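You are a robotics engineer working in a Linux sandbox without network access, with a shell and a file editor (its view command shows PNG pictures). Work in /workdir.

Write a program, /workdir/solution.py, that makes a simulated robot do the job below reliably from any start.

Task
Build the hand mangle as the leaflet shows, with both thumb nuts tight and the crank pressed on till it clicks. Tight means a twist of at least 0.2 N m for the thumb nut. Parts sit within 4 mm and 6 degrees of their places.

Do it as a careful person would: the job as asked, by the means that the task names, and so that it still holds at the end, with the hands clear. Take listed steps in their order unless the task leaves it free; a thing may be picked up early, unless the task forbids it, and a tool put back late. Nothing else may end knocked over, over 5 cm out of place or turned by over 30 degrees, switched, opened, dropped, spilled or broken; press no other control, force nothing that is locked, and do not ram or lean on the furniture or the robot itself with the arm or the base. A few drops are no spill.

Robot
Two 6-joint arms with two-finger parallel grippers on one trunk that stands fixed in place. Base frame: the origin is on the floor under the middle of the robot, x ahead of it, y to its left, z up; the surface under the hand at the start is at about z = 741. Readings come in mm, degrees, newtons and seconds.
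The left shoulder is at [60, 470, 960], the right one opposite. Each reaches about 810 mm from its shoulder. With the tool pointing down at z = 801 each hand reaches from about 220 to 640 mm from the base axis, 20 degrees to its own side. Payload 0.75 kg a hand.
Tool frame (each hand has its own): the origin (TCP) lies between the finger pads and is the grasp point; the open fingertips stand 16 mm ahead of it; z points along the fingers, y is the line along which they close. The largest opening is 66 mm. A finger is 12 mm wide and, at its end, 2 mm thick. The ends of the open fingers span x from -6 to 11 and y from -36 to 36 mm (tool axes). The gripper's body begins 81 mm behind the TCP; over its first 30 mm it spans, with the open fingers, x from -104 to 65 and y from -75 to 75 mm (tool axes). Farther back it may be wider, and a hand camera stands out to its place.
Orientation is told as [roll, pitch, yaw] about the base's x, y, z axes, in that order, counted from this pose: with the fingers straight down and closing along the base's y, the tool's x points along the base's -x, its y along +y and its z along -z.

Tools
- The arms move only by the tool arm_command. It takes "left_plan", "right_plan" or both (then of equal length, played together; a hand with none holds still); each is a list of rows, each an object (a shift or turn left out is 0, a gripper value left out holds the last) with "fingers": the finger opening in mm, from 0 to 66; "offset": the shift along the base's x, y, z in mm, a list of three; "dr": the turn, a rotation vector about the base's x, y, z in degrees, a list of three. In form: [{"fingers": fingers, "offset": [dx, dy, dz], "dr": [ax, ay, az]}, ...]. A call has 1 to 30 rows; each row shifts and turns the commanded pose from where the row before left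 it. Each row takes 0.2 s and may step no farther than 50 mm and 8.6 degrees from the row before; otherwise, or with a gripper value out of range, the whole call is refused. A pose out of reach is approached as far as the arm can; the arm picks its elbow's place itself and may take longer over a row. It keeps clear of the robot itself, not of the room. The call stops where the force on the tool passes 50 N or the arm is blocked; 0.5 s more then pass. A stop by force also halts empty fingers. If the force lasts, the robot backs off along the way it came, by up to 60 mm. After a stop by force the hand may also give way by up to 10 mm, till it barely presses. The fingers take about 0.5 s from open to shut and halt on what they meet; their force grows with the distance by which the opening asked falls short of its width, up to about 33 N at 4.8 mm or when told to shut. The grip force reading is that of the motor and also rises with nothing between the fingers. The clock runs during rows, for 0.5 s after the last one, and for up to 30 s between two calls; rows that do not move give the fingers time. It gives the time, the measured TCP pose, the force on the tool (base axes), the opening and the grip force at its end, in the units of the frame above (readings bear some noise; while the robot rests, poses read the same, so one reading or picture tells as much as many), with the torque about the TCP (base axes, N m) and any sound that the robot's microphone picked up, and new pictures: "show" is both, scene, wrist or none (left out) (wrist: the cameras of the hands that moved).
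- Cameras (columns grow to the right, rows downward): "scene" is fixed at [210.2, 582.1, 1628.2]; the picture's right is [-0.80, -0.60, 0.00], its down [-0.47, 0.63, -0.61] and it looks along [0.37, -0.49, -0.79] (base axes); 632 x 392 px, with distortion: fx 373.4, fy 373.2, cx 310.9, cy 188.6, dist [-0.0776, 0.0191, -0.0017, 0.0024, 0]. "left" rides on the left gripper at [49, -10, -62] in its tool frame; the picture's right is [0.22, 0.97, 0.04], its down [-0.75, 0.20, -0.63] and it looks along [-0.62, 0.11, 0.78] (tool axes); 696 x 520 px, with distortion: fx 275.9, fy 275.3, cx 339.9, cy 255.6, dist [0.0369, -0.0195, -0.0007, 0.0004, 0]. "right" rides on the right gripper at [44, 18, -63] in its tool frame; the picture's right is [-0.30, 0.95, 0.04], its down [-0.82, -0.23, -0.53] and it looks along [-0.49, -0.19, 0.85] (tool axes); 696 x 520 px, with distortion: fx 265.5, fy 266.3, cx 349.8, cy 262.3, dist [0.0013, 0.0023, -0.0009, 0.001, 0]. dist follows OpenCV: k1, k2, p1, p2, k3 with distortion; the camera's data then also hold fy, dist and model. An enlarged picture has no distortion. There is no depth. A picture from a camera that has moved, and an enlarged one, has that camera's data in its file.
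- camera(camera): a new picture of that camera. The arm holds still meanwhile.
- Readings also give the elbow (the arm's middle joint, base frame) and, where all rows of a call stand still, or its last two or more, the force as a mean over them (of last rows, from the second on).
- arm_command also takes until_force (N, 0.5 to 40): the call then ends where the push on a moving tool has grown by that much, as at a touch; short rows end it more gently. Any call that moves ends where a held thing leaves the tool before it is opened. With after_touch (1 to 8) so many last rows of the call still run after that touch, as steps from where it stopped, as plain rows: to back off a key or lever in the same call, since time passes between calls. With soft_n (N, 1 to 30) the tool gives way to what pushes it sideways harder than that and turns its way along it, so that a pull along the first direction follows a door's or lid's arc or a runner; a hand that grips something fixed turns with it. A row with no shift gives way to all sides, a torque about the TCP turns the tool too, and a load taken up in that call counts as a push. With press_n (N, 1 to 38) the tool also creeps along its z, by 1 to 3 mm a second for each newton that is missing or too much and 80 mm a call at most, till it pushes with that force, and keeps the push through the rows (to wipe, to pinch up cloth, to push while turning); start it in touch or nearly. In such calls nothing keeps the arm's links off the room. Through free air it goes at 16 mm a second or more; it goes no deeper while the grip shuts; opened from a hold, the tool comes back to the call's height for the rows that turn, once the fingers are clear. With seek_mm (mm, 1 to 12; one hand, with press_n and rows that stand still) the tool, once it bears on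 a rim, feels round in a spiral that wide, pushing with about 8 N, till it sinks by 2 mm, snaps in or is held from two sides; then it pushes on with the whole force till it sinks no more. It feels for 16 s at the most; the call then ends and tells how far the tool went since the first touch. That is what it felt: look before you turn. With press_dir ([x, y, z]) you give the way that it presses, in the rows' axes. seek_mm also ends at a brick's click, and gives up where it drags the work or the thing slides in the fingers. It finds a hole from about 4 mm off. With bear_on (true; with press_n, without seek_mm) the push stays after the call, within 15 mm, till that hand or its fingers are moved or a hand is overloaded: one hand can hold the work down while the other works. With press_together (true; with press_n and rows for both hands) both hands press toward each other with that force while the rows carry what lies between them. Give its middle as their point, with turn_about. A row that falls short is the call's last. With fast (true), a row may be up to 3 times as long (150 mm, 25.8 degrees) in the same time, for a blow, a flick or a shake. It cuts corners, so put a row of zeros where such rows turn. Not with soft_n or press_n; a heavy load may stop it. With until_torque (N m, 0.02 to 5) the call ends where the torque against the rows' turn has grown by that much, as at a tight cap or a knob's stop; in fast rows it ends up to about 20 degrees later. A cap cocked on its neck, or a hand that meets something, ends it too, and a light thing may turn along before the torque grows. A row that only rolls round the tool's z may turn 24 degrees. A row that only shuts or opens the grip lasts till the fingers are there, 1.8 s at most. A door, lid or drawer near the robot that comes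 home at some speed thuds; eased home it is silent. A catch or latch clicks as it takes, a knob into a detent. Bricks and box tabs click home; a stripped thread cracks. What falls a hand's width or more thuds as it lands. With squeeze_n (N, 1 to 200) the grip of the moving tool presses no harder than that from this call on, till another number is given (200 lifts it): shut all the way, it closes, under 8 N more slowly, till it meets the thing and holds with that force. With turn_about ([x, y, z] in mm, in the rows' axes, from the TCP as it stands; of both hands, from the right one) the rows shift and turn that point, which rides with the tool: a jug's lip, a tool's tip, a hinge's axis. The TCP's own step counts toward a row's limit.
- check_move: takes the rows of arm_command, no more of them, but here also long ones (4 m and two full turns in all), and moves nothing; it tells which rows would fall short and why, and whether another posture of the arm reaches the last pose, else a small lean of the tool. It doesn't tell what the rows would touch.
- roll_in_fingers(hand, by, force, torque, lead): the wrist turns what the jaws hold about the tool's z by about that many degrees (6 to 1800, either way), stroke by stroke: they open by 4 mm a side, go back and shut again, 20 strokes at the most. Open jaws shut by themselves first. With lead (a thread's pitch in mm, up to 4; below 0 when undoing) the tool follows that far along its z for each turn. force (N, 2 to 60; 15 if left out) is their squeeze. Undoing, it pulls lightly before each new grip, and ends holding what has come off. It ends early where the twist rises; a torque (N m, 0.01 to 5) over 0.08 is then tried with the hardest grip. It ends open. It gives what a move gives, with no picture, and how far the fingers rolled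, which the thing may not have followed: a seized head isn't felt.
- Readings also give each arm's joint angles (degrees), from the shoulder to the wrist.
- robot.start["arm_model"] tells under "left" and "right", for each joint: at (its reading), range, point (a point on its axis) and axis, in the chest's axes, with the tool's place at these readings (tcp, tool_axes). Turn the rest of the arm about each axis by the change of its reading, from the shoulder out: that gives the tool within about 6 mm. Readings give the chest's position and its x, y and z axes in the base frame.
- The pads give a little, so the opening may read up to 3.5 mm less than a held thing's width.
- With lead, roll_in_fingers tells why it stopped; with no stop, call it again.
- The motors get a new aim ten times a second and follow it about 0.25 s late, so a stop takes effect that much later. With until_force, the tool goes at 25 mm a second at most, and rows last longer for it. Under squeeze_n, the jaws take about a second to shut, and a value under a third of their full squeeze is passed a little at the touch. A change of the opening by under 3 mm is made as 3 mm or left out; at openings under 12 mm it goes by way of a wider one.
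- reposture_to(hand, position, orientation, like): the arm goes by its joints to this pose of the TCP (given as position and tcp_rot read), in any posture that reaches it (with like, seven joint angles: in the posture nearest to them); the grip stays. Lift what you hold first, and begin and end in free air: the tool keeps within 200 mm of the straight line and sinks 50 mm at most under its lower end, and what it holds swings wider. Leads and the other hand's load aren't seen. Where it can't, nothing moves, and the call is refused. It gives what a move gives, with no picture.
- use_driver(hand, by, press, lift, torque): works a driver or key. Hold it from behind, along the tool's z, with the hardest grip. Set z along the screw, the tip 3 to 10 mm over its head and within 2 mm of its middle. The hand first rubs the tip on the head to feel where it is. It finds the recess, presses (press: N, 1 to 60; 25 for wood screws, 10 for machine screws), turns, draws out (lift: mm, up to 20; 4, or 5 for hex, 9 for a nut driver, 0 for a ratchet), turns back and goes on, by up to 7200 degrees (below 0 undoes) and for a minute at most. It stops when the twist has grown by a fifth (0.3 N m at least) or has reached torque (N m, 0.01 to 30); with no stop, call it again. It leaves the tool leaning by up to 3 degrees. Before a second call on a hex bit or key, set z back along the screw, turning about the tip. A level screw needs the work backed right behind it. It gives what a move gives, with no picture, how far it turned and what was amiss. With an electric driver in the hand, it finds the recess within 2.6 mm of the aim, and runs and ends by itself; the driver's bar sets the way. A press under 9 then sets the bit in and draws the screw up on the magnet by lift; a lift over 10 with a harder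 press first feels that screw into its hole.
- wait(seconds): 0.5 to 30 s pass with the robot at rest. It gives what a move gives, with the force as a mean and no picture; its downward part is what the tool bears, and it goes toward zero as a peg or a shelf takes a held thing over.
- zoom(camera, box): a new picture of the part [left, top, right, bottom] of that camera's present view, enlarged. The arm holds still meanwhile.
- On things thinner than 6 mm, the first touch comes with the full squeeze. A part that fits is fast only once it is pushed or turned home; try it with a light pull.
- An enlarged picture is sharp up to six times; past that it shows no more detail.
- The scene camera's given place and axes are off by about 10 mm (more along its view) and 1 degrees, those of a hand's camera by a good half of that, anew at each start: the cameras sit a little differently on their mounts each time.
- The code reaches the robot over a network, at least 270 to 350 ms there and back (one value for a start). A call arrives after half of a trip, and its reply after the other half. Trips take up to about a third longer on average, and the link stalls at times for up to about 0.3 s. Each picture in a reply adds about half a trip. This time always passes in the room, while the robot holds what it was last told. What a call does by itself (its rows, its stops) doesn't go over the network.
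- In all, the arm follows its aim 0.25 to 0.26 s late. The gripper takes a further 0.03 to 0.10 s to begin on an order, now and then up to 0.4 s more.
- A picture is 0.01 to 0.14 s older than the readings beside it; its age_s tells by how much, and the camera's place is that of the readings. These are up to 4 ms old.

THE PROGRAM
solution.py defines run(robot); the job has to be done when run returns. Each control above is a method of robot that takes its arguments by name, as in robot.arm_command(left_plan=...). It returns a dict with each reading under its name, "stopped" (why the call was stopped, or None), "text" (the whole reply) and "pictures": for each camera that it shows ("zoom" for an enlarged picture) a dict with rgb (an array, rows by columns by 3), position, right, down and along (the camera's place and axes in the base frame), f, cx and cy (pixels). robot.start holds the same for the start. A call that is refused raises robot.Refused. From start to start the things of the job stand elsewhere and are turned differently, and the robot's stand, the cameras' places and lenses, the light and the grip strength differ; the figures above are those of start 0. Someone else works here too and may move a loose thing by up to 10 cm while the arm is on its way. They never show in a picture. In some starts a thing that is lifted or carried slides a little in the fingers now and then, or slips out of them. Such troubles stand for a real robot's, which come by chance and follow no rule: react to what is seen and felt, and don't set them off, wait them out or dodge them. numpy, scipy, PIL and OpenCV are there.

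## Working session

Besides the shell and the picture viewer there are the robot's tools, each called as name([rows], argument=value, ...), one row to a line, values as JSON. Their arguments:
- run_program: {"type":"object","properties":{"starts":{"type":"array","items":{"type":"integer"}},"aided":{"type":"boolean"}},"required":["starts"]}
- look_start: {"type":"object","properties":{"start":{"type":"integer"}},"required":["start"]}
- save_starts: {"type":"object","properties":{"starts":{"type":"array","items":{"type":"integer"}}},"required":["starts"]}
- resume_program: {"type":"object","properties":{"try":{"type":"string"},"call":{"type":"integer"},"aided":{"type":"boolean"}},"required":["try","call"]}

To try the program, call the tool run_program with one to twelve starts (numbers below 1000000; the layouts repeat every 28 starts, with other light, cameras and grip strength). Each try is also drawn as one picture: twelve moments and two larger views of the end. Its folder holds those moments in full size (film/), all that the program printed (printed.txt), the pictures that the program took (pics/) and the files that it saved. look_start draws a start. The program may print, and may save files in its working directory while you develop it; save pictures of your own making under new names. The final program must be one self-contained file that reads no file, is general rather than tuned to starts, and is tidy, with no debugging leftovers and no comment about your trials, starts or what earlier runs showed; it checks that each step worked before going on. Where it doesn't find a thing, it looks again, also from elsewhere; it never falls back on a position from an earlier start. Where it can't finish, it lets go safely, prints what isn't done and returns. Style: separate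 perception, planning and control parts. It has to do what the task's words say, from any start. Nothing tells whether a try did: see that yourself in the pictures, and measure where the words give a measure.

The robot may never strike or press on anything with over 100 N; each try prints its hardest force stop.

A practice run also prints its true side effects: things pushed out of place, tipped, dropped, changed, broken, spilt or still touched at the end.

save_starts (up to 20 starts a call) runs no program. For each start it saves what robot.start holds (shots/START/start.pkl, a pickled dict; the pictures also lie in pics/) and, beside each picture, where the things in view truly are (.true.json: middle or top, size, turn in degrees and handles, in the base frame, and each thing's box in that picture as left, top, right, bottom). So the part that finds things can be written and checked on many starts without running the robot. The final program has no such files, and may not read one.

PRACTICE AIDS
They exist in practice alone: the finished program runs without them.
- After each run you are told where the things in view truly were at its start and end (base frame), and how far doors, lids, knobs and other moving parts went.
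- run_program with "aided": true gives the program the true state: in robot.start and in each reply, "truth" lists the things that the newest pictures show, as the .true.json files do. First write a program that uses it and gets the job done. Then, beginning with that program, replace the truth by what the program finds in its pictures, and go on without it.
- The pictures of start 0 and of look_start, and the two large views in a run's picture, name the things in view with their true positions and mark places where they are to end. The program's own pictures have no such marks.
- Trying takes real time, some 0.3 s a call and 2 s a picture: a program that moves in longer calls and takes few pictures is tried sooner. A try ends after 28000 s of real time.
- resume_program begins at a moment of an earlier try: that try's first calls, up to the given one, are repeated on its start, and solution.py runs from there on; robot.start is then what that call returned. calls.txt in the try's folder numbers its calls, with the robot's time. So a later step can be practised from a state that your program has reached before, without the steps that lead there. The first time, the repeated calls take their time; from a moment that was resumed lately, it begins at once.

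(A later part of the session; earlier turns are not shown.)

View /workdir/m.png

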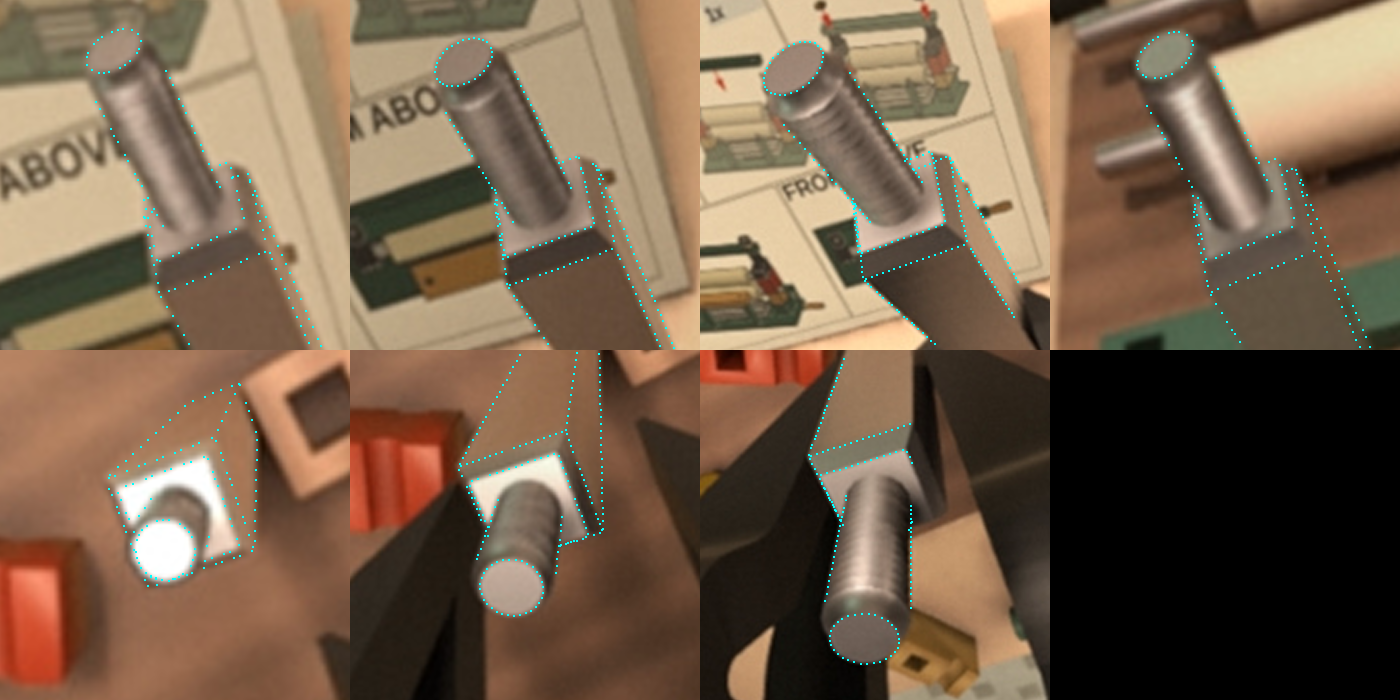

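```bash
cd /workdir; wc -l src/*; ls dev runs; cat src/a_geom.py src/b1_robot.py
```

```text
   254 src/a_geom.py
   132 src/b1_robot.py
   281 src/b2_parts.py
   260 src/c_vision.py
   111 src/d_estimate.py
   125 src/e2_hand.py
   232 src/e3_scene.py
   108 src/e_detect.py
   146 src/f1_plan.py
   190 src/f2_plan.py
    75 src/f3_route.py
    88 src/g1_servo.py
    90 src/g2_arm.py
   184 src/h1_skills.py
   110 src/i_job.py
  2386 total
dev:
armfit.py
armlib.py
ba0.py
base.pkl
boards.pkl
cal0.py
cal1.py
cal2.py
cal_0.pkl
cal_1.pkl
cal_13.pkl
cal_15.pkl
cal_18.pkl
cal_2.pkl
cal_3.pkl
cal_5.pkl
cal_6.pkl
cal_8.pkl
crank.py
d3.py
det0.py
det1.py
det2.py
det3.py
det_0.pkl
det_1.pkl
det_13.pkl
det_15.pkl
det_18.pkl
det_2.pkl
det_3.pkl
det_5.pkl
det_6.pkl
det_8.pkl
ed.py
fake.py
fe0.py
fing0.py
fit2.py
fitbase.py
fitparts.py
fm0.py
fm1.py
fm2.py
fp.py
fx0.py
fx1.py
fx2.py
hand.py
hand2.py
hand3.py
harness.py
hl.py
jit.py
kp.py
lag.py
layouts.py
lg.sh
lib.py
lk.py
mini.py
mk.py
o1.txt
o2.txt
pick_survey.py
pl0.py
plot.py
retable.py
run_survey.py
scene_0.pkl
scene_1.pkl
scene_13.pkl
scene_15.pkl
scene_18.pkl
scene_2.pkl
scene_3.pkl
scene_5.pkl
scene_6.pkl
scene_8.pkl
sd.py
servo_t.py
servo_t2.py
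servo_t3.py
servo_t4.py
servo_t5.py
show.py
st.py
st2.py
stitch.py
sv.py
t1.py
t2.py
t3.py
t4.py
top.py
tops.py
v1.py
x1.py
x2.py
x3.py
zm.py

runs:
002_start0
003_start0
004_start0
005_start0
006_start0
007_start0
008_start0
009_start0
010_start0
011_start0
012_start0
012_start1
012_start2
012_start3
013_start0
014_start0
014_start1
014_start11
014_start13
014_start15
014_start18
014_start2
014_start3
014_start4
014_start5
014_start6
014_start8
015_start0
016_start1
016_start13
016_start15
016_start18
016_start2
016_start3
016_start5
016_start6
016_start8
017_start2
018_start2
019_start2
020_start2
021_start2
import itertools
from collections import Counter
from dataclasses import dataclass, field
from functools import cached_property, lru_cache

import cv2
import numpy as np
from scipy.linalg import block_diag
from scipy.spatial import ConvexHull
from scipy.spatial.transform import Rotation


class Trouble(Exception):
    """A step didn't work as planned."""


class Lost(Trouble):
    """Something isn't where it was seen."""


# =============================================================================
# Geometry (mm and radians; a pose is a 4 x 4 matrix)
# =============================================================================

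DEG = np.pi / 180
X, Y, Z = np.eye(3)
norm = np.linalg.norm


def unit(v):
    v = np.asarray(v, float)
    return v / np.maximum(norm(v, axis=-1, keepdims=True), 1e-12)


def wrap(angle, period=2 * np.pi):
    return (angle + period / 2) % period - period / 2


def pose(position=(0, 0, 0), rotation=None):
    T = np.eye(4)
    T[:3, 3] = position
    if rotation is not None:
        T[:3, :3] = rotation
    return T


def shift(x=0.0, y=0.0, z=0.0):
    return pose((x, y, z))


def rotation_matrix(vector):
    return cv2.Rodrigues(np.asarray(vector, float))[0]


def rotation_vector(matrix):
    return Rotation.from_matrix(matrix[:3, :3]).as_rotvec()


def turn(axis, angle, about=(0, 0, 0)):
    R = rotation_matrix(np.asarray(axis) * angle)
    return pose(about - R @ about, R)


def inverse(T):
    return pose(-T[:3, :3].T @ T[:3, 3], T[:3, :3].T)


def apply(T, points):
    return np.asarray(points, float) @ T[:3, :3].T + T[:3, 3]


def upright(x, y, z, yaw=0.0):
    return shift(x, y, z) @ turn(Z, yaw)


def yaw_of(T):
    return np.arctan2(T[1, 0] - T[0, 1], T[0, 0] + T[1, 1])


def angle_between(a, b):
    return np.arccos(np.clip(unit(a) @ unit(b), -1, 1))


def moved(T, twist, pivot):
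    """T after a shift twist[:3] and a turn twist[3:] about the pivot."""
    R = rotation_matrix(twist[3:])
    return pose(pivot - R @ pivot + twist[:3], R) @ T


def twist_between(A, B, pivot):
    """The twist about the pivot that moves pose A to pose B."""
    D = B @ inverse(A)
    return np.r_[apply(D, pivot) - pivot, rotation_vector(D)]


def blend(A, B, share):
    return moved(A, share * twist_between(A, B, A[:3, 3]), A[:3, 3])


def across(axis):
    """Two unit vectors at right angles to the axis and to each other."""
    u = unit(np.cross(axis, X if abs(axis[0]) < 0.7 else Y))
    return u, np.cross(axis, u)


def corners(low, high):
    return np.array(list(itertools.product(*zip(low, high))), float)


class Solid:
    """A convex body, kept as its vertices and its bounding planes."""

    def __init__(self, vertices, planes=None):
        self.vertices = np.asarray(vertices, float)
        if planes is None:
            planes = np.unique(ConvexHull(self.vertices).equations.round(5), axis=0)
        self.planes = planes

    def placed(self, T):
        normals = self.planes[:, :3] @ T[:3, :3].T
        return Solid(apply(T, self.vertices), np.c_[normals, self.planes[:, 3] - normals @ T[:3, 3]])

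    @cached_property
    def ball(self):
        """The centre and radius of a ball round it."""
        centre = self.vertices.mean(0)
        return centre, norm(self.vertices - centre, axis=1).max()

    @cached_property
    def box(self):
        return self.vertices.min(0), self.vertices.max(0)

    def distance(self, points):
        """A lower bound of each point's distance; below zero inside."""
        return (points @ self.planes[:, :3].T + self.planes[:, 3]).max(-1)

    def hides(self, points, eye, margin):
        """Which points lie behind the body, grown by the margin, as seen from the eye."""
        start = points @ self.planes[:, :3].T + self.planes[:, 3] - margin
        slope = (eye - points) @ self.planes[:, :3].T
        crossing = -start / np.where(np.abs(slope) < 1e-9, 1e-9, slope)
        enter = np.where(slope < 0, crossing, 0).max(1)
        leave = np.where(slope >= 0, crossing, 1).min(1)
        return np.maximum(enter, 0) < np.minimum(leave, 1)


class Shape:
    """A thing's convex bodies, and the edges that a picture of it shows."""

    SPACING = 0.8

    def __init__(self):
        self.solids, self.lines, self.rounds = [], [], []

    def path(self, points, weight=1.0, closed=False):
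        points = np.asarray(points, float)
        if closed:
            points = np.r_[points, points[:1]]
            self.lines.append((a, b, weight))
        return self

    def rectangle(self, centre, half_x, half_y, weight=1.0):
        steps = [(-half_x, -half_y, 0), (half_x, -half_y, 0), (half_x, half_y, 0), (-half_x, half_y, 0)]
        return self.path(np.add(centre, steps), weight, closed=True)

    def circle(self, centre, axis, radius, weight=1.0):
        u, v = across(axis)
        angles = np.arange(32)[:, None] * np.pi / 16
        return self.path(centre + radius * (np.cos(angles) * u + np.sin(angles) * v), weight, closed=True)

    def body(self, vertices):
        self.solids.append(Solid(vertices))
        return self

    def block(self, low, high):
        return self.body(corners(low, high))

    def box(self, low, high, top=1.0, sides=1.0, foot=1.0):
        middle, half = np.add(low, high) / 2, np.subtract(high, low) / 2
        self.rectangle(middle + half * Z, half[0], half[1], top)
        self.rectangle(middle - half * Z, half[0], half[1], foot)
        for x, y in itertools.product(*zip(low[:2], high[:2])):
            self.path([(x, y, low[2]), (x, y, high[2])], sides)
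        return self.block(low, high)

    def rod(self, a, b, radius, end_radius=None, sides=1.0, ends=(1.0, 1.0), solid=True):
        a, b = np.asarray(a, float), np.asarray(b, float)
        radii = (radius, radius if end_radius is None else end_radius)
        axis = unit(b - a)
        self.rounds.append((a, b, *radii, sides))
        for centre, r, weight in zip((a, b), radii, ends):
            self.circle(centre, axis, r, weight)
        if solid:
            u, v = across(axis)
            angles = np.arange(12)[:, None] * np.pi / 6
            rim = np.cos(angles) * u + np.sin(angles) * v
            self.body(np.r_[a + radii[0] * rim, b + radii[1] * rim])
        return self

    @classmethod
    def _sample(cls, lines):
        rows = [np.zeros((0, 7))]
        for a, b, weight in lines:
            if weight > 0:
                n = max(1, round(norm(b - a) / cls.SPACING))
                share = (np.arange(n)[:, None] + 0.5) / n
                rows.append(np.c_[a + share * (b - a), np.tile(np.r_[unit(b - a), weight], (n, 1))])
        return np.concatenate(rows)

    @cached_property
    def _fixed_samples(self):
        return self._sample(self.lines)

    @cached_property
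    def vertices(self):
        return np.concatenate([solid.vertices for solid in self.solids])

    @cached_property
    def middle(self):
        return (self.vertices.min(0) + self.vertices.max(0)) / 2

    @cached_property
    def radius(self):
        return norm(self.vertices - self.middle, axis=1).max()

    @cached_property
    def core(self):
        """Points spread through the first two bodies."""
        rng = np.random.default_rng(0)
        return np.concatenate([rng.dirichlet(np.full(len(s.vertices), 2.5 / len(s.vertices)), count) @ s.vertices
                               for s, count in zip(self.solids, (30, 15))])

    @cached_property
    def skin(self):
        """Points along its edges and outlines."""
        points = np.concatenate([self.edges(1e4 * axis)[:, :3] for axis in (X, Y, Z)])
        return points[np.unique(np.rint(points / 9), axis=0, return_index=True)[1]]

    def edges(self, eye):
        """Rows of point, direction and weight, with the outlines of round bodies as seen from the eye."""
        outlines = []
        for a, b, radius_a, radius_b, weight in self.rounds:
            axis = unit(b - a)
            toward = eye - a - (eye - a) @ axis * axis
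            cosine = (radius_a + (radius_b - radius_a) * ((eye - a) @ axis) / norm(b - a)) / max(norm(toward), 1e-6)
            if abs(cosine) < 0.95:
                for side in (-1, 1):
                    out = cosine * unit(toward) + side * np.sqrt(1 - cosine ** 2) * np.cross(axis, unit(toward))
                    outlines.append((a + radius_a * out, b + radius_b * out, weight))
        return np.r_[self._fixed_samples, self._sample(outlines)]

    def placed(self, T):
        return [solid.placed(T) for solid in self.solids]
# =============================================================================
# Model of the robot
# =============================================================================

DOWNWARD = np.diag([-1.0, 1.0, -1.0])
WIDEST = 66.0
FINGERTIP = 16.0
PAD_MIDDLE = 3.0
STAND = [Solid(corners((-200, -700, 765), (183, 700, 835)))] + [Solid(corners((0, y - 65, 835), (125, y + 65, 1020))) for y in (-470, 470)]


def spins(axis, angles):
    """Rotation matrices about the axis numbered 0, 1 or 2, for an array of angles."""
    i, j = (axis + 1) % 3, (axis + 2) % 3
    R = np.zeros(np.shape(angles) + (3, 3))
    R[..., axis, axis] = 1
    R[..., i, i] = R[..., j, j] = np.cos(angles)
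    R[..., j, i] = np.sin(angles)
    R[..., i, j] = -R[..., j, i]
    return R


class Linkage:
    """An arm's kinematics, with the elbow up and the wrist bent one way; all methods take arrays of postures."""

    UPPER_ARM = np.array([59.5, 0.0, 300.0])
    FOREARM = 300.0
    HAND = 199.75
    LOW = np.array([-130, -95, 21, -165, 9, -168]) * DEG
    HIGH = np.array([130, 68, 160, 165, 121, 168]) * DEG
    SPARE = np.array([5, 4, 11, 8, 7, 7]) * DEG

    def __init__(self, shoulder):
        self.shoulder = np.asarray(shoulder, float)

    def chain(self, q):
        """The joints' axes, a point on each axis, and the tool's pose."""
        waist = spins(2, q[..., 0])
        elbow = self.shoulder + waist @ spins(1, q[..., 1]) @ self.UPPER_ARM
        forearm = waist @ spins(1, q[..., 1] + q[..., 2]) @ spins(2, q[..., 3])
        wrist = elbow + self.FOREARM * forearm[..., 2]
        tool = np.zeros(q.shape[:-1] + (4, 4))
        tool[..., :3, :3] = forearm @ spins(1, q[..., 4]) @ spins(2, q[..., 5])
        tool[..., :3, 3] = wrist + self.HAND * tool[..., :3, 2]
        tool[..., 3, 3] = 1
        shoulder = np.broadcast_to(self.shoulder, elbow.shape)
        axes = [waist[..., 2], waist[..., 1], waist[..., 1], forearm[..., 2], forearm[..., 1], tool[..., :3, 2]]
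        return np.stack(axes, -2), np.stack([shoulder, shoulder, elbow, wrist, wrist, wrist], -2), tool

    def tool(self, q):
        return self.chain(q)[2]

    def jacobian(self, q, pivot):
        axes, points, _ = self.chain(q)
        return np.c_[np.cross(axes, pivot - points), axes].T

    def joints(self, tool):
        """The posture for a tool pose; out of reach the elbow comes out straight, which is beyond its limit."""
        wrist = tool[..., :3, 3] - self.HAND * tool[..., :3, 2] - self.shoulder
        upper, crook = norm(self.UPPER_ARM), np.arctan2(self.UPPER_ARM[0], self.UPPER_ARM[2])
        cosine = ((wrist ** 2).sum(-1) - upper ** 2 - self.FOREARM ** 2) / (2 * upper * self.FOREARM)
        bend = np.arccos(np.clip(cosine, -1, 1))
        waist = np.arctan2(wrist[..., 1], wrist[..., 0])
        lean = (np.arctan2(norm(wrist[..., :2], axis=-1), wrist[..., 2])
                - np.arctan2(self.FOREARM * np.sin(bend), upper + self.FOREARM * np.cos(bend)))
        R = spins(1, -lean - bend) @ spins(2, -waist) @ tool[..., :3, :3]
        return np.stack([waist, lean - crook, bend + crook, np.arctan2(R[..., 1, 2], R[..., 0, 2]),
                         np.arccos(np.clip(R[..., 2, 2], -1, 1)), np.arctan2(R[..., 2, 1], -R[..., 2, 0])], -1)

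    @classmethod
    def slack(cls, q):
        """Above 0 a posture can be taken; above 1 it leaves room for corrections."""
        return (np.minimum(q - cls.LOW, cls.HIGH - q) / cls.SPARE).min(-1)


class Gripper:
    """The hand's bulk in its tool frame: balls for clearance, solids for what it hides from a camera."""

    def __init__(self, camera):
        self.lens = camera[:3, 3]
        eye = self.lens - 9 * camera[:3, 2]
        body = [(*eye, 17), (eye[0] + 2, 0.7 * eye[1], -88, 14), (35, 0.3 * eye[1], -95, 15)]
        body += [(x, y, -93, 15) for y in np.arange(-63, 64, 18) for x in np.array([-1, 1]) * (19 - abs(y) / 4.2)]
        body += [(x, y, -118, 22) for x in (-40, -65, -90) for y in (-8, 8)]
        body += [(0, 0, z, 34) for z in range(-125, -216, -30)]
        self.body = np.array(body, float)
        finger = []
        for depth in (1.2, 4.5, 8.5, 13, 19, 26, 35, 46, 59, 73, 87):
            low, high, inner, outer = self._section(depth)
            radius = (outer - inner) / 2
            count = int(np.ceil((high - low - 2 * radius) / max(1.3 * radius, 3.5))) + 1
            finger += [(x, inner + radius, FINGERTIP - depth, radius)
                       for x in np.linspace(low + 0.8 * radius, high - 0.8 * radius, count)]
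        self.finger = np.array(finger)

    @staticmethod
    def _section(depth):
        """A finger's extent in x, and its inner and outer face, at some depth behind its tip."""
        depth = min(depth, 70)
        return -2.5 - 0.31 * depth, 9 + 0.33 * depth, 0.05 * depth, 2.2 + 0.36 * depth

    def balls(self, opening):
        """Rows of centre and radius; the fingers' come first."""
        finger = self.finger + (0, opening / 2, 0, 0)
        return np.r_[finger, finger * (1, -1, 1, 1), self.body]

    def fingers(self, opening, margin):
        solids = []
        for side in (-1, 1):
            points = []
            for depth in (-margin, 70, 97):
                low, high, inner, outer = self._section(depth)
                points += [(x, side * (y + opening / 2), FINGERTIP - depth)
                           for x in (low - margin, high + margin) for y in (inner - margin / 2, outer + margin)]
            solids.append(Solid(points))
        return solids

    @staticmethod
    def outline(opening):
        """The edges of the fingers that the hand's camera sees against the room."""
        edge = np.array([(12.7, 12.4, -24), (7.7, 2.3, 0), (7.7, 0, 0), (-2, 0, 0), (-18.1, 4.4, -45)]) + (0, opening / 2, FINGERTIP)
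        return Shape().path(edge).path(edge * (1, -1, 1))

    def solids(self, opening):
        boxes = [((-30, -77, -106), (30, 77, -80)), ((-110, -25, -138), (0, 25, -98)),
                 ((-35, -35, -230), (35, 35, -100)), (self.lens - (12, 18, 36), self.lens + (24, 18, 8))]
        return self.fingers(opening, 2.0) + [Solid(corners(*box)) for box in boxes]


def leaning(x, y, z, bearing, tilt, roll=0):
    """A tool pose with the fingers tilted from straight down toward a bearing (degrees)."""
    return shift(x, y, z) @ turn(Z, bearing * DEG) @ turn(Y, -tilt * DEG) @ pose(rotation=DOWNWARD) @ turn(Z, roll * DEG)
```

```bash
cd /workdir; cat src/b2_parts.py
```

```text
# =============================================================================
# Model of the mangle
#
# The base's frame has x to the right and y to the back, as seen from the feed
# side, and its origin in the middle of its underside.
# =============================================================================

POST_X, POST_Y, POST_TOP, AXLE_Y = 117.0, 33.0, 209.0, 5.0
BOARD, PEG, GROOVE = 6.0, 14.0, 6.35


def base_shape():
    shape = Shape().block((-149.5, -64.5, 1), (149.5, 64.5, 11.5))
    for side in (-1, 1):
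        shape.rod((-146, side * 62.5, 9.5), (146, side * 62.5, 9.5), 2.5, sides=0.6, ends=(0, 0), solid=False)
        shape.rod((side * 147.5, -61, 9.5), (side * 147.5, 61, 9.5), 2.5, sides=0.6, ends=(0, 0), solid=False)
        pedestal, pillar, rib = side * POST_X, side * 55, AXLE_Y + side * 31.5
        shape.box((pedestal - 16.85, -14.8, 12), (pedestal + 16.85, 52.7, 44))
        shape.rectangle((pedestal, POST_Y, 44), 7.3, 7.3, 2)
        shape.block((pillar - 7.5, -58.3, 12), (pillar + 7.5, -41.7, 84))
        for x, y in itertools.product((pillar - 6, pillar + 6), (-56.8, -43.2)):
            shape.rod((x, y, 14), (x, y, 82), 2, sides=0.5, ends=(0, 0), solid=False)
        shape.rod((pillar, -50, 84), (pillar, -50, 95), 4, ends=(0.5, 0)).circle((pillar, -50, 97), Z, 2.8, 2)
        shape.box((side * 78.5 - 1.5, -14, 12), (side * 78.5 + 1.5, 26, 17), 0.4, 0, 0.4)
        shape.box((-30, rib - 1.5, 12), (30, rib + 1.5, 17), 0.4, 0, 0.4)
    return shape


def pan_shape():
    def rim(half_x, half_y, radius, z):
        return [(sx * (half_x - radius) + radius * np.cos(angle), sy * (half_y - radius) + radius * np.sin(angle), z)
                for k, (sx, sy) in enumerate([(1, 1), (-1, 1), (-1, -1), (1, -1)])
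                for angle in (k + np.arange(4) / 3) * np.pi / 2]

    shape = Shape().path(rim(75, 28, 4, 19.5), closed=True).path(rim(73.7, 26.7, 2.7, 19.5), 0.5, closed=True)
    shape.path(rim(74.5, 27.5, 4, 1), closed=True).block((-73, -26, 0), (73, 26, 1.5))
    for side in (-1, 1):
        shape.block((-72, side * 27 - 0.8, 1), (72, side * 27 + 0.8, 19))
        shape.block((side * 74 - 0.8, -25, 1), (side * 74 + 0.8, 25, 19))
    return shape


def post_shape():
    shape = Shape().box((-7, -7, 1.5), (7, 7, 171.5)).rectangle((0, 0, 0), 5.2, 5.2, 0.5).rectangle((0, 0, 175), 5, 5, 0.5)
    return shape.block((-5.2, -5.2, 0), (5.2, 5.2, 175)).rod((0, 0, 175), (0, 0, 195), 3.7, ends=(0, 1))


def bearing_shape(height, grooves):
    """The origin is under the square hole; grooves names the faces that have one by their heights."""
    shape, groove, radius = Shape(), AXLE_Y - POST_Y, GROOVE
    shape.block((-15, -46, 0), (15, groove - radius, height)).block((-15, groove + radius, 0), (15, 18, height))
    shape.block((-15, -46, radius * (0 in grooves)), (15, 18, height - radius * (height in grooves)))
    for z, inward in ((0, 1), (height, -1)):
        shape.rectangle((0, 0, z), 7.75, 7.75, 2)
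        spans = [(-46, groove - radius), (groove + radius, 18)] if z in grooves else [(-46, 18)]
        for near, far in spans:
            shape.rectangle((0, (near + far) / 2, z), 15, (far - near) / 2)
        for x in (-15, 15):
            arc = [(x, groove + radius * np.cos(a), z + inward * radius * np.sin(a)) for a in np.linspace(0, np.pi, 9)]
            shape.path(arc, z in grooves)
    for x, y in itertools.product((-15, 15), (-46, 18)):
        shape.path([(x, y, 0), (x, y, height)])
    return shape


def roller_shape(right_end):
    shape = Shape().rod((-84.5, 0, 0), (84.5, 0, 0), 22, sides=0.6)
    for side, end in ((-1, 134), (1, right_end)):
        shape.rod((side * 84.5, 0, 0), (side * 100, 0, 0), 9)
        shape.rod((side * 100, 0, 0), (side * (end - 1), 0, 0), 6, sides=1.5, ends=(0.5, 1.5))
    return shape


def spring_shape():
    shape = Shape().rod((0, 0, 1), (0, 0, 27), 14, sides=0.7)
    return shape.circle((0, 0, 27.5), Z, 11.5).circle((0, 0, 0.5), Z, 11.5).block((-1, -1, 0), (1, 1, 28))


def bar_shape():
    shape = Shape().box((-135, -14, 0), (135, 14, 14))
    for x, z in itertools.product((-POST_X, POST_X), (0, 14)):
        shape.rectangle((x, 0, z), 8, 8, 2)
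    return shape


def shelf_shape():
    shape = Shape().box((-70, -24, 0), (70, 24, 15))
    for x, z in itertools.product((-55, 55), (0, 15)):
        shape.circle((x, 0, z), Z, 4.85, 2)
    return shape


def washer_shape():
    shape = Shape().rod((0, 0, 0.5), (0, 0, 3.5), 13).block((-1, -1, 0), (1, 1, 4))
    return shape.circle((0, 0, 3.7), Z, 4.7).circle((0, 0, 0.3), Z, 4.7)


def nut_shape():
    shape = Shape().rod((0, 0, 5), (0, 0, 18), 13.4, ends=(0.7, 1)).rod((0, 0, 0), (0, 0, 5), 9, ends=(0.7, 0))
    return shape.circle((0, 0, 18), Z, 4.1, 1.5).circle((0, 0, 0), Z, 4.1, 1.5)


def crank_shape():
    """The origin is in the mouth of the socket, x runs along the hub, and the arm hangs down."""
    shape = Shape().rod((0, 0, 0), (21.7, 0, 0), 12).box((14.7, -6.6, -65), (21.2, 6.6, -10), top=0)
    shape.rod((21.2, 0, -57.5), (50, 0, -57.5), 7, 9.7, ends=(1, 0))
    return shape.rod((50, 0, -57.5), (66.2, 0, -57.5), 9.7, 7.2, ends=(0, 1))


def left_board_shape():
    return Shape().box((-140, -165, 0), (140, 165, BOARD), sides=0, foot=0.5)


def right_board_shape():
    shape = Shape().box((-130, -165, 0), (130, 165, BOARD), 0.6, 0, 0.3).box((88, 118, BOARD), (102, 142, 20))
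    for x in (-100, -35):
        shape.box((x - 16, 114, BOARD), (x + 16, 146, 32))
    for x in (30, 95):
        shape.rod((x, -75, BOARD), (x, -75, PEG), 6, sides=0, ends=(0, 0))
    return shape


def leaflet_shape():
    sheet = [(-210, 0, 0), (210, 0, 0), (210, 128, 271), (-210, 128, 271)]
    return Shape().path(sheet, closed=True).body(sheet + [(-210, 200, 0), (210, 200, 0)])


def table_shape():
    """The origin is in the middle of the front edge; the second body is the corner that the washing tub takes up."""
    shape = Shape().path([(-598, 500, 0), (-598, 0, 0), (598, 0, 0), (598, 500, 0)])
    return shape.block((-598, 0, -100), (598, 700, 0)).block((-650, 385, 0), (-300, 700, 140))


@dataclass
class Pinch:
    """A way to hold a part: the fingers close along the axis, their tips some depth beyond the point."""
    point: tuple
    axis: np.ndarray
    width: float
    depth: float
    cost: float = 0.0


@dataclass(eq=False)
class Kind:
    """What is known of a kind of thing.

    colour is its brightness, red against green, and blue against green: logarithms, with the base's paint as zero.
    downs are the directions that can point down as it rests, the usual one first.
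    likenesses are the turns after which it looks nearly the same, and mark is a piece that tells them apart.
    notches are points at which a pad could wedge.
    """
    name: str
    shape: Shape
    colour: tuple = None
    mass: float = 0.0
    downs: tuple = (-Z,)
    symmetries: tuple = (np.eye(4),)
    pinches: tuple = ()
    likenesses: tuple = ()
    mark: Shape = None
    notches: tuple = ()

    def rest(self, down):
        """The pose in which it rests over the origin."""
        T = pose(rotation=Rotation.align_vectors([-Z], [unit(down)])[0].as_matrix())
        points = apply(T, self.shape.vertices)
        return shift(*-(points.min(0) + points.max(0))[:2] / 2, -points[:, 2].min()) @ T

    def span(self, down):
        """The turn after which it looks the same, resting that way."""
        return 2 * np.pi / sum(angle_between(S[:3, :3] @ down, down) < 0.01 for S in self.symmetries)

    @cached_property
    def axle(self):
        """The axis about which it is round, or zeros."""
        return unit(rotation_vector(self.symmetries[1])) if len(self.symmetries) >= 24 else np.zeros(3)

    def alike(self, T, near):
        """Of the poses that look the same as T, the one that is turned least against another."""
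        return max((T @ S for S in self.symmetries), key=lambda option: (option[:3, :3] * near[:3, :3]).sum())

    @cached_property
    def grips(self):
        """A pinch for each family of grips, and the tool's pose in the part's frame by family and symmetry."""
        pinches, poses = [], []
        for pinch, side, angle in itertools.product(self.pinches, (1, -1), np.arange(0, 360, 7.5) * DEG):
            u, v = across(pinch.axis)
            ahead = np.cos(angle) * u + np.sin(angle) * v
            axes = np.c_[np.cross(side * pinch.axis, ahead), side * pinch.axis, ahead]
            grip = pose(pinch.point, axes) @ shift(-PAD_MIDDLE, 0, pinch.depth - FINGERTIP)
            if any(abs(apply(inverse(grip), notch)[0] - PAD_MIDDLE) < 4 and apply(inverse(grip), notch)[2] < FINGERTIP + 2 for notch in self.notches):
                continue
            if not poses or np.abs(np.array(poses) - grip).max((2, 3)).min() > 1e-3:
                pinches.append(pinch)
                poses.append(np.array(self.symmetries) @ grip)
        return pinches, np.array(poses)


def repeats(axis, count, flip=None, height=0.0):
    """The symmetries of a thing that repeats round an axis, and may also be turned over about another at some height."""
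    turns = [turn(axis, 2 * np.pi * k / count) for k in range(count)]
    return turns if flip is None else turns + [T @ turn(flip, np.pi, height * Z) for T in turns]


def bearing_kind(name, height, grooves, colour):
    pinches = [Pinch((0, y, height - 10), X, 30, 4, cost) for y, cost in ((-28, 0.1), (-36, 0.1), (-14, 0.1))]
    pinches += [Pinch((0, -38, height - 7), X, 30, 2, 1), Pinch((0, -14, 10), X, 30, 4, 1), Pinch((0, -14, height / 2), Z, height, 6, 2)]
    likenesses = [turn(axis, np.pi, np.array([0, -14, height / 2])) for axis in ((Z,) if len(grooves) == 2 else (X, Y, Z))]
    mark = Shape()
    for y in (AXLE_Y - POST_Y - GROOVE, AXLE_Y - POST_Y + GROOVE):
        mark.path([(-13, y, grooves[-1]), (13, y, grooves[-1])])
    return Kind(name, bearing_shape(height, grooves), colour, 0.001 * height, (-Z, Z, X, -X, Y, -Y),
                repeats(Z, 1, Y if len(grooves) == 2 else None, height / 2), pinches, likenesses, mark,
                [(0, AXLE_Y - POST_Y, z) for z in grooves])


TABLE = Kind('table', table_shape())
LEAFLET = Kind('leaflet', leaflet_shape())
LEFT_BOARD = Kind('left board', left_board_shape(), symmetries=repeats(Z, 2))
RIGHT_BOARD = Kind('right board', right_board_shape())
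BOARDS = (RIGHT_BOARD, LEFT_BOARD)
FLOORS = (TABLE, *BOARDS)
FIXTURES = (LEAFLET, *FLOORS)
BASE = Kind('base', base_shape(), (0, 0, 0), pinches=[Pinch((x, y, 33), X, 33.7, 5) for x in (-POST_X, POST_X) for y in (-4, 12)])
FLAT = (BASE, *FIXTURES)
PAN = Kind('drip pan', pan_shape(), (-0.15, 0.29, 0.02), 0.05, (-Z, Z, Y), repeats(Z, 2),
           [Pinch((0, 0, 14), Y, 56, 4), Pinch((74.3, 0, 12), X, 2, 4, 2.5)])
POST = Kind('square post', post_shape(), (-0.2, 0.38, -0.14), 0.1, (-Z, X), repeats(Z, 4),
            [Pinch((0, 0, z), X, 14, 8, cost) for z, cost in ((160, 0.5), (130, 0.2), (100, 0))])
BEECH = bearing_kind('beech bearing', 33, (33,), (0.05, 0.46, -0.27))
RED = bearing_kind('red bearing', 44, (0, 44), (-0.55, 1.02, -0.07))
BLACK = bearing_kind('black bearing', 23, (0,), (-0.55, 0.27, 0.08))
LONG_ROLLER = Kind('long axle roller', roller_shape(162), (0.5, 0.28, 0), 0.25, (-Z,), repeats(X, 24),
                   [Pinch((x, 0, 0), Y, 44, 10, abs(x) / 8) for x in (-15, 0, 15)],
                   [turn(Z, np.pi)], Shape().rod((138, 0, 0), (161, 0, 0), 6, ends=(0, 1)))
SHORT_ROLLER = Kind('short axle roller', roller_shape(134), (0.5, 0.28, 0), 0.25, (-Z,), repeats(X, 24, Z),
                    [Pinch((x, 0, 0), Y, 44, 10, x / 8) for x in (0, 15)])
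SPRING = Kind('pressure spring', spring_shape(), (-0.17, 0.3, 0.06), 0.02, (-Z, X), repeats(Z, 24, X, 14),
              [Pinch((0, 0, 14), X, 28, 7)])
BAR = Kind('top bar', bar_shape(), (-0.15, -0.02, -0.01), 0.1, (-Z, Y), repeats(Z, 2, X, 7),
           [Pinch((x, 0, 7), Y, 28, 3, (x / 40) ** 2) for x in (0, 25, 50, 75)])
WASHER = Kind('washer', washer_shape(), (0.3, 0.42, -0.75), 0.01, (-Z,), repeats(Z, 24, X, 2),
              [Pinch((0, 0, 2), X, 26, 4), Pinch((0, 0, 2), X, 26, 1.5, 1)])
NUT = Kind('thumb nut', nut_shape(), (-0.5, 0.27, 0.09), 0.02, (-Z, Z, X), repeats(Z, 24),
           [Pinch((0, 0, 12), X, 27, 5)], [turn(X, np.pi, 9 * Z)], Shape().circle((0, 0, 0), Z, 9))
SHELF = Kind('feed shelf', shelf_shape(), (0.3, 0.41, -0.23), 0.06, (-Z, Y), repeats(Z, 2, X, 7.5),
             [Pinch((x, 0, 8), Y, 48, 2, abs(x) / 40) for x in (-50, -25, 0, 25, 50)])
CRANK = Kind('crank', crank_shape(), (-0.25, 0.05, 0), 0.04, ((-0.03, -1, -0.07), (-0.03, 1, -0.07), (-0.96, 0, -0.27)),
             pinches=[Pinch((18, 0, -28), X, 6.5, 5), Pinch((44, 0, -57.5), Z, 18.5, 4, 3), Pinch((6, 0, 0), Z, 24, 4, 4)])
STOCK = [LEAFLET, *BOARDS, POST, POST, LONG_ROLLER, SHORT_ROLLER, BAR, PAN, SHELF, *2 * [RED, BEECH, BLACK, WASHER, NUT, SPRING], CRANK]


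@dataclass(eq=False)
class Seat:
    """Where a part goes on the base, and the shift that would take it just clear of there.

    guide is the kind of part that it meets first; entries are the poses, against its place, in which it can be let go.
    """
    kind: Kind
    place: np.ndarray
    way: np.ndarray
    guide: Kind = None
    entries: tuple = (np.eye(4),)


def leaflet_steps():
    """The seats of each step, in the leaflet's order."""
    def pair(kind, z, *entries):
        return [Seat(kind, shift(x, POST_Y, z), (POST_TOP - z) * Z, POST, *entries) for x in (-POST_X, POST_X)]

    def roller(kind, z, bearing):
        return [Seat(kind, shift(0, AXLE_Y, z), 9 * Z, bearing)]

    pan = Seat(PAN, shift(0, AXLE_Y, 12), 5 * Z)
    posts = [Seat(POST, shift(x, POST_Y, POST_TOP - 195), (239 - POST_TOP) * Z) for x in (-POST_X, POST_X)]
    bar = Seat(BAR, shift(0, POST_Y, 172), (POST_TOP - 172) * Z, POST)
    crank = Seat(CRANK, shift(149.5, AXLE_Y, 77), 13 * X, LONG_ROLLER, [turn(X, angle * DEG) for angle in range(-120, 121, 30)])
    shelf = Seat(SHELF, shift(0, -50, 84), 13 * Z, None, [shift(z=4) @ turn(X, 12 * DEG)])
    return [[pan], posts, pair(BEECH, 44), roller(LONG_ROLLER, 77, BEECH), pair(RED, 77), roller(SHORT_ROLLER, 121, RED),
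            pair(BLACK, 121), pair(SPRING, 144), [bar], pair(WASHER, 186, [shift(z=3)]), pair(NUT, 190, [shift(z=18)]), [crank], [shelf]]
```

```bash
cd /workdir; cat src/g1_servo.py src/g2_arm.py
```

```text
# =============================================================================
# Control: moving the arms
# =============================================================================

class Servo:
    """Learns how far the soft joints trail their command, and commands them so that they end where they should.

    A joint trails by its sag under the arm's and the load's weight, by its play against the way it last moved, and by
    a rest that holds till it turns back. A Kalman filter tracks these, and the error of the command as it is counted here.
    """

    GIVE = np.array([1.3, 0.22, 0.25, 5.5, 1.55, 5.5]) * DEG
    SCATTER = np.array([0.07, 0.16, 0.16, 0.08, 0.1, 0.08]) * DEG
    REST = np.arange(18, 24)

    def __init__(self, linkage, q):
        self.linkage = linkage
        sag, play = [0, 0.16, 0.16, 0.75, 0.45, 2.0], [0.11, 0.58, 0.42, 0.17, 0.2, 0.16]
        self.state = np.r_[np.zeros(6), sag, play, np.zeros(7)] * DEG
        self.covariance = np.diag((0.25 * self.state) ** 2)
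        self.heading = np.zeros(6)
        self.command = None
        self.restart(q)

    def _terms(self, q):
        """The matrix that turns the state into each joint's lag."""
        axes, points, tool = self.linkage.chain(q)
        weights = [(0.8, (points[1] + points[2]) / 2, 2), (0.7, 0.4 * points[2] + 0.6 * points[3], 3),
                   (0.7, apply(tool, (-10, 0, -115)), 6), (1.0, tool[:3, 3], 6)]
        *own, load = [-9.81e-3 * mass * np.cross(axes, centre - points)[:, 2] * (np.arange(6) < bearers)
                      for mass, centre, bearers in weights]
        friction = np.r_[1, 0.5 + 0.115 * abs(sum(own)[1]), 1, 1, 1, 1]
        return np.c_[np.zeros((6, 6)), np.diag(sum(own)), -np.diag(friction * self.heading), np.eye(6), self.GIVE * load]

    def _forget(self, index, doubts):
        self.covariance[index, :] = self.covariance[:, index] = 0
        self.covariance[index, index] = np.square(doubts)

    def _fade(self, keep):
        self.state[self.REST] *= keep
        self.covariance[self.REST] *= keep[:, None]
        self.covariance[:, self.REST] *= keep
        self.covariance[self.REST, self.REST] += (1 - keep ** 2) * self.SCATTER ** 2

    def restart(self, q):
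        """Works the commanded pose out anew from a posture, after a call that has changed it by itself."""
        self.command = self.linkage.tool(q - self._terms(q) @ self.state)
        self._forget(np.arange(6), errors(5, 0.8))

    def carry(self, mass):
        self.state[-1] = mass
        self._forget([-1], 0.5 * mass)

    @property
    def aim(self):
        """The posture in which the arm would rest in free air."""
        q = self.linkage.joints(self.command)
        return q + self._terms(q + self._terms(q) @ self.state) @ self.state

    def rows(self, postures):
        """The rows of an arm command that lead from the aim through these postures."""
        rows, before = [], self.aim
        for q in postures:
            turned = ((q - before) * self.heading <= 0) & (np.abs(q - before) > 0.06 * DEG)
            self.heading = np.where(turned, np.sign(q - before), self.heading)
            q = np.where((q - before) * self.heading > 0, q, before)
            self._fade(~turned * np.exp(-norm(q - before) / (25 * DEG)))
            command = self.linkage.tool(q - self._terms(q) @ self.state)
            step = twist_between(self.command, command, self.command[:3, 3])
            pieces = int(max(norm(step[:3]) / 49.5, norm(step[3:]) / (8.5 * DEG))) + 1
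            rows += pieces * [{'offset': (step[:3] / pieces).tolist(), 'dr': (step[3:] / pieces / DEG).tolist()}]
            self.covariance[:3, :3] += np.eye(3) * (0.012 + 0.002 * norm(step[:3]))
            self.covariance[3:6, 3:6] += np.eye(3) * (0.03 * DEG) ** 2
            self.command, before = command, q
        return rows

    def learn(self, q):
        """Takes in the posture at which a move through free air has ended."""
        to_joints = np.linalg.solve(self.linkage.jacobian(q, self.command[:3, 3]),
                                    block_diag(np.eye(3), self.command[:3, :3]))
        terms = np.c_[to_joints, self._terms(q)[:, 6:]]
        noise = to_joints * errors(0.33, 0.12)
        spread = terms @ self.covariance @ terms.T + noise @ noise.T
        gain = np.linalg.solve(spread, terms @ self.covariance).T
        self.state += gain @ wrap(q - self.aim)
        self.covariance -= gain @ spread @ gain.T
        self.command = shift(*self.state[:3]) @ self.command @ pose(rotation=rotation_matrix(self.state[3:6]))
        self.state[:6] = 0
class Arm:
    """Moves one hand, and keeps the scene told of it."""

    ROWS = 30

    def __init__(self, robot, scene, hand):
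        self.robot, self.scene, self.hand = robot, scene, hand
        self.reading = hand.joints.reading
        self.servo = Servo(hand.linkage, self.reading)
        self.home = leaning(280, np.sign(hand.linkage.shoulder[1]) * 500, 1100, 0, 0)
        self.reply = self.shot = None

    def take_in(self, reply):
        hand = self.hand
        self.reply, self.reading = reply, hand.linkage.joints(tool_reading(reply, hand.name))
        hand.opening = reply[hand.name + '_gripper_width']
        hand.follow(self.reading)
        if reply['stopped']:
            self.servo.restart(self.reading)

    def send(self, rows, **options):
        for first in range(0, len(rows), self.ROWS):
            self.take_in(self.robot.arm_command(**{self.hand.name + '_plan': rows[first:first + self.ROWS]}, **options))
            if self.reply['stopped']:
                raise Lost(f"the {self.hand.name} arm was stopped: {self.reply['stopped']}")

    @property
    def aim(self):
        """The pose in which the tool would rest in free air."""
        return self.hand.tool_at(self.servo.aim)

    def line(self, tools, pace):
        """Postures that lead straight from pose to pose, by about pace mm each."""
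        path = [self.aim]
        for tool in tools:
            start = path[-1]
            twist = twist_between(start, tool, start[:3, 3])
            count = int(max(norm(twist[:3]), 150 * norm(twist[3:])) / pace) + 1
            path += [blend(start, tool, (step + 1) / count) for step in range(count)]
        postures = self.hand.posture(np.array(path))
        slack = Linkage.slack(postures)
        if slack.min() < min(slack[0] - 0.1, -0.1):
            raise Trouble(f'a pose is out of reach of the {self.hand.name} arm')
        return postures[1:]

    def push(self, *tools, pace=7):
        """Aims at these poses in turn, though the hand may be in touch with something."""
        self.send(self.servo.rows(self.line(tools, pace)))

    def glide(self, *tools, pace=15):
        """Goes straight through free air."""
        self.push(*tools, pace=pace)
        self.servo.learn(self.reading)

    def run_up(self, tool, onward):
        """Comes to a pose with each joint already moving as it will onward, so that its play is taken up."""
        *postures, last = self.line([shift(*-4 * onward) @ tool], 8)
        end = self.hand.posture(tool)
        back = last - 0.35 * DEG * np.sign(end - last)
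        self.send(self.servo.rows([*postures, back, *np.linspace(back, end, 4)]))
        self.servo.learn(self.reading)

    def travel(self, tool):
        """Goes to a pose by a free route."""
        self.send(self.servo.rows(plan_route(self.scene, self.hand, self.servo.aim, self.hand.posture(tool))))
        self.servo.learn(self.reading)

    def park(self):
        if norm((self.hand.tool.pose - self.home)[:3, 3]) > 30:
            self.travel(self.home)

    def relax(self):
        """Stops pressing on whatever the hand touches."""
        self.send(self.servo.rows([self.reading]))

    def fingers(self, opening):
        if abs(opening - self.hand.opening) > 2:
            self.send([{'fingers': opening}])

    def snap(self):
        name = self.hand.name
        self.shot = Shot(self.hand, self.robot.camera(camera=name)['pictures'][name])
        self.reading = self.shot.reading
        self.hand.follow(self.reading)
        return self.shot

    def look(self, *wanted):
        """Takes a picture into the scene, and makes sure that these things are where they should be."""
        for thing in self.scene.observe(self.snap(), *wanted):
            raise Lost(f"the {self.hand.name} camera doesn't show the {thing.kind.name} in its place")
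```

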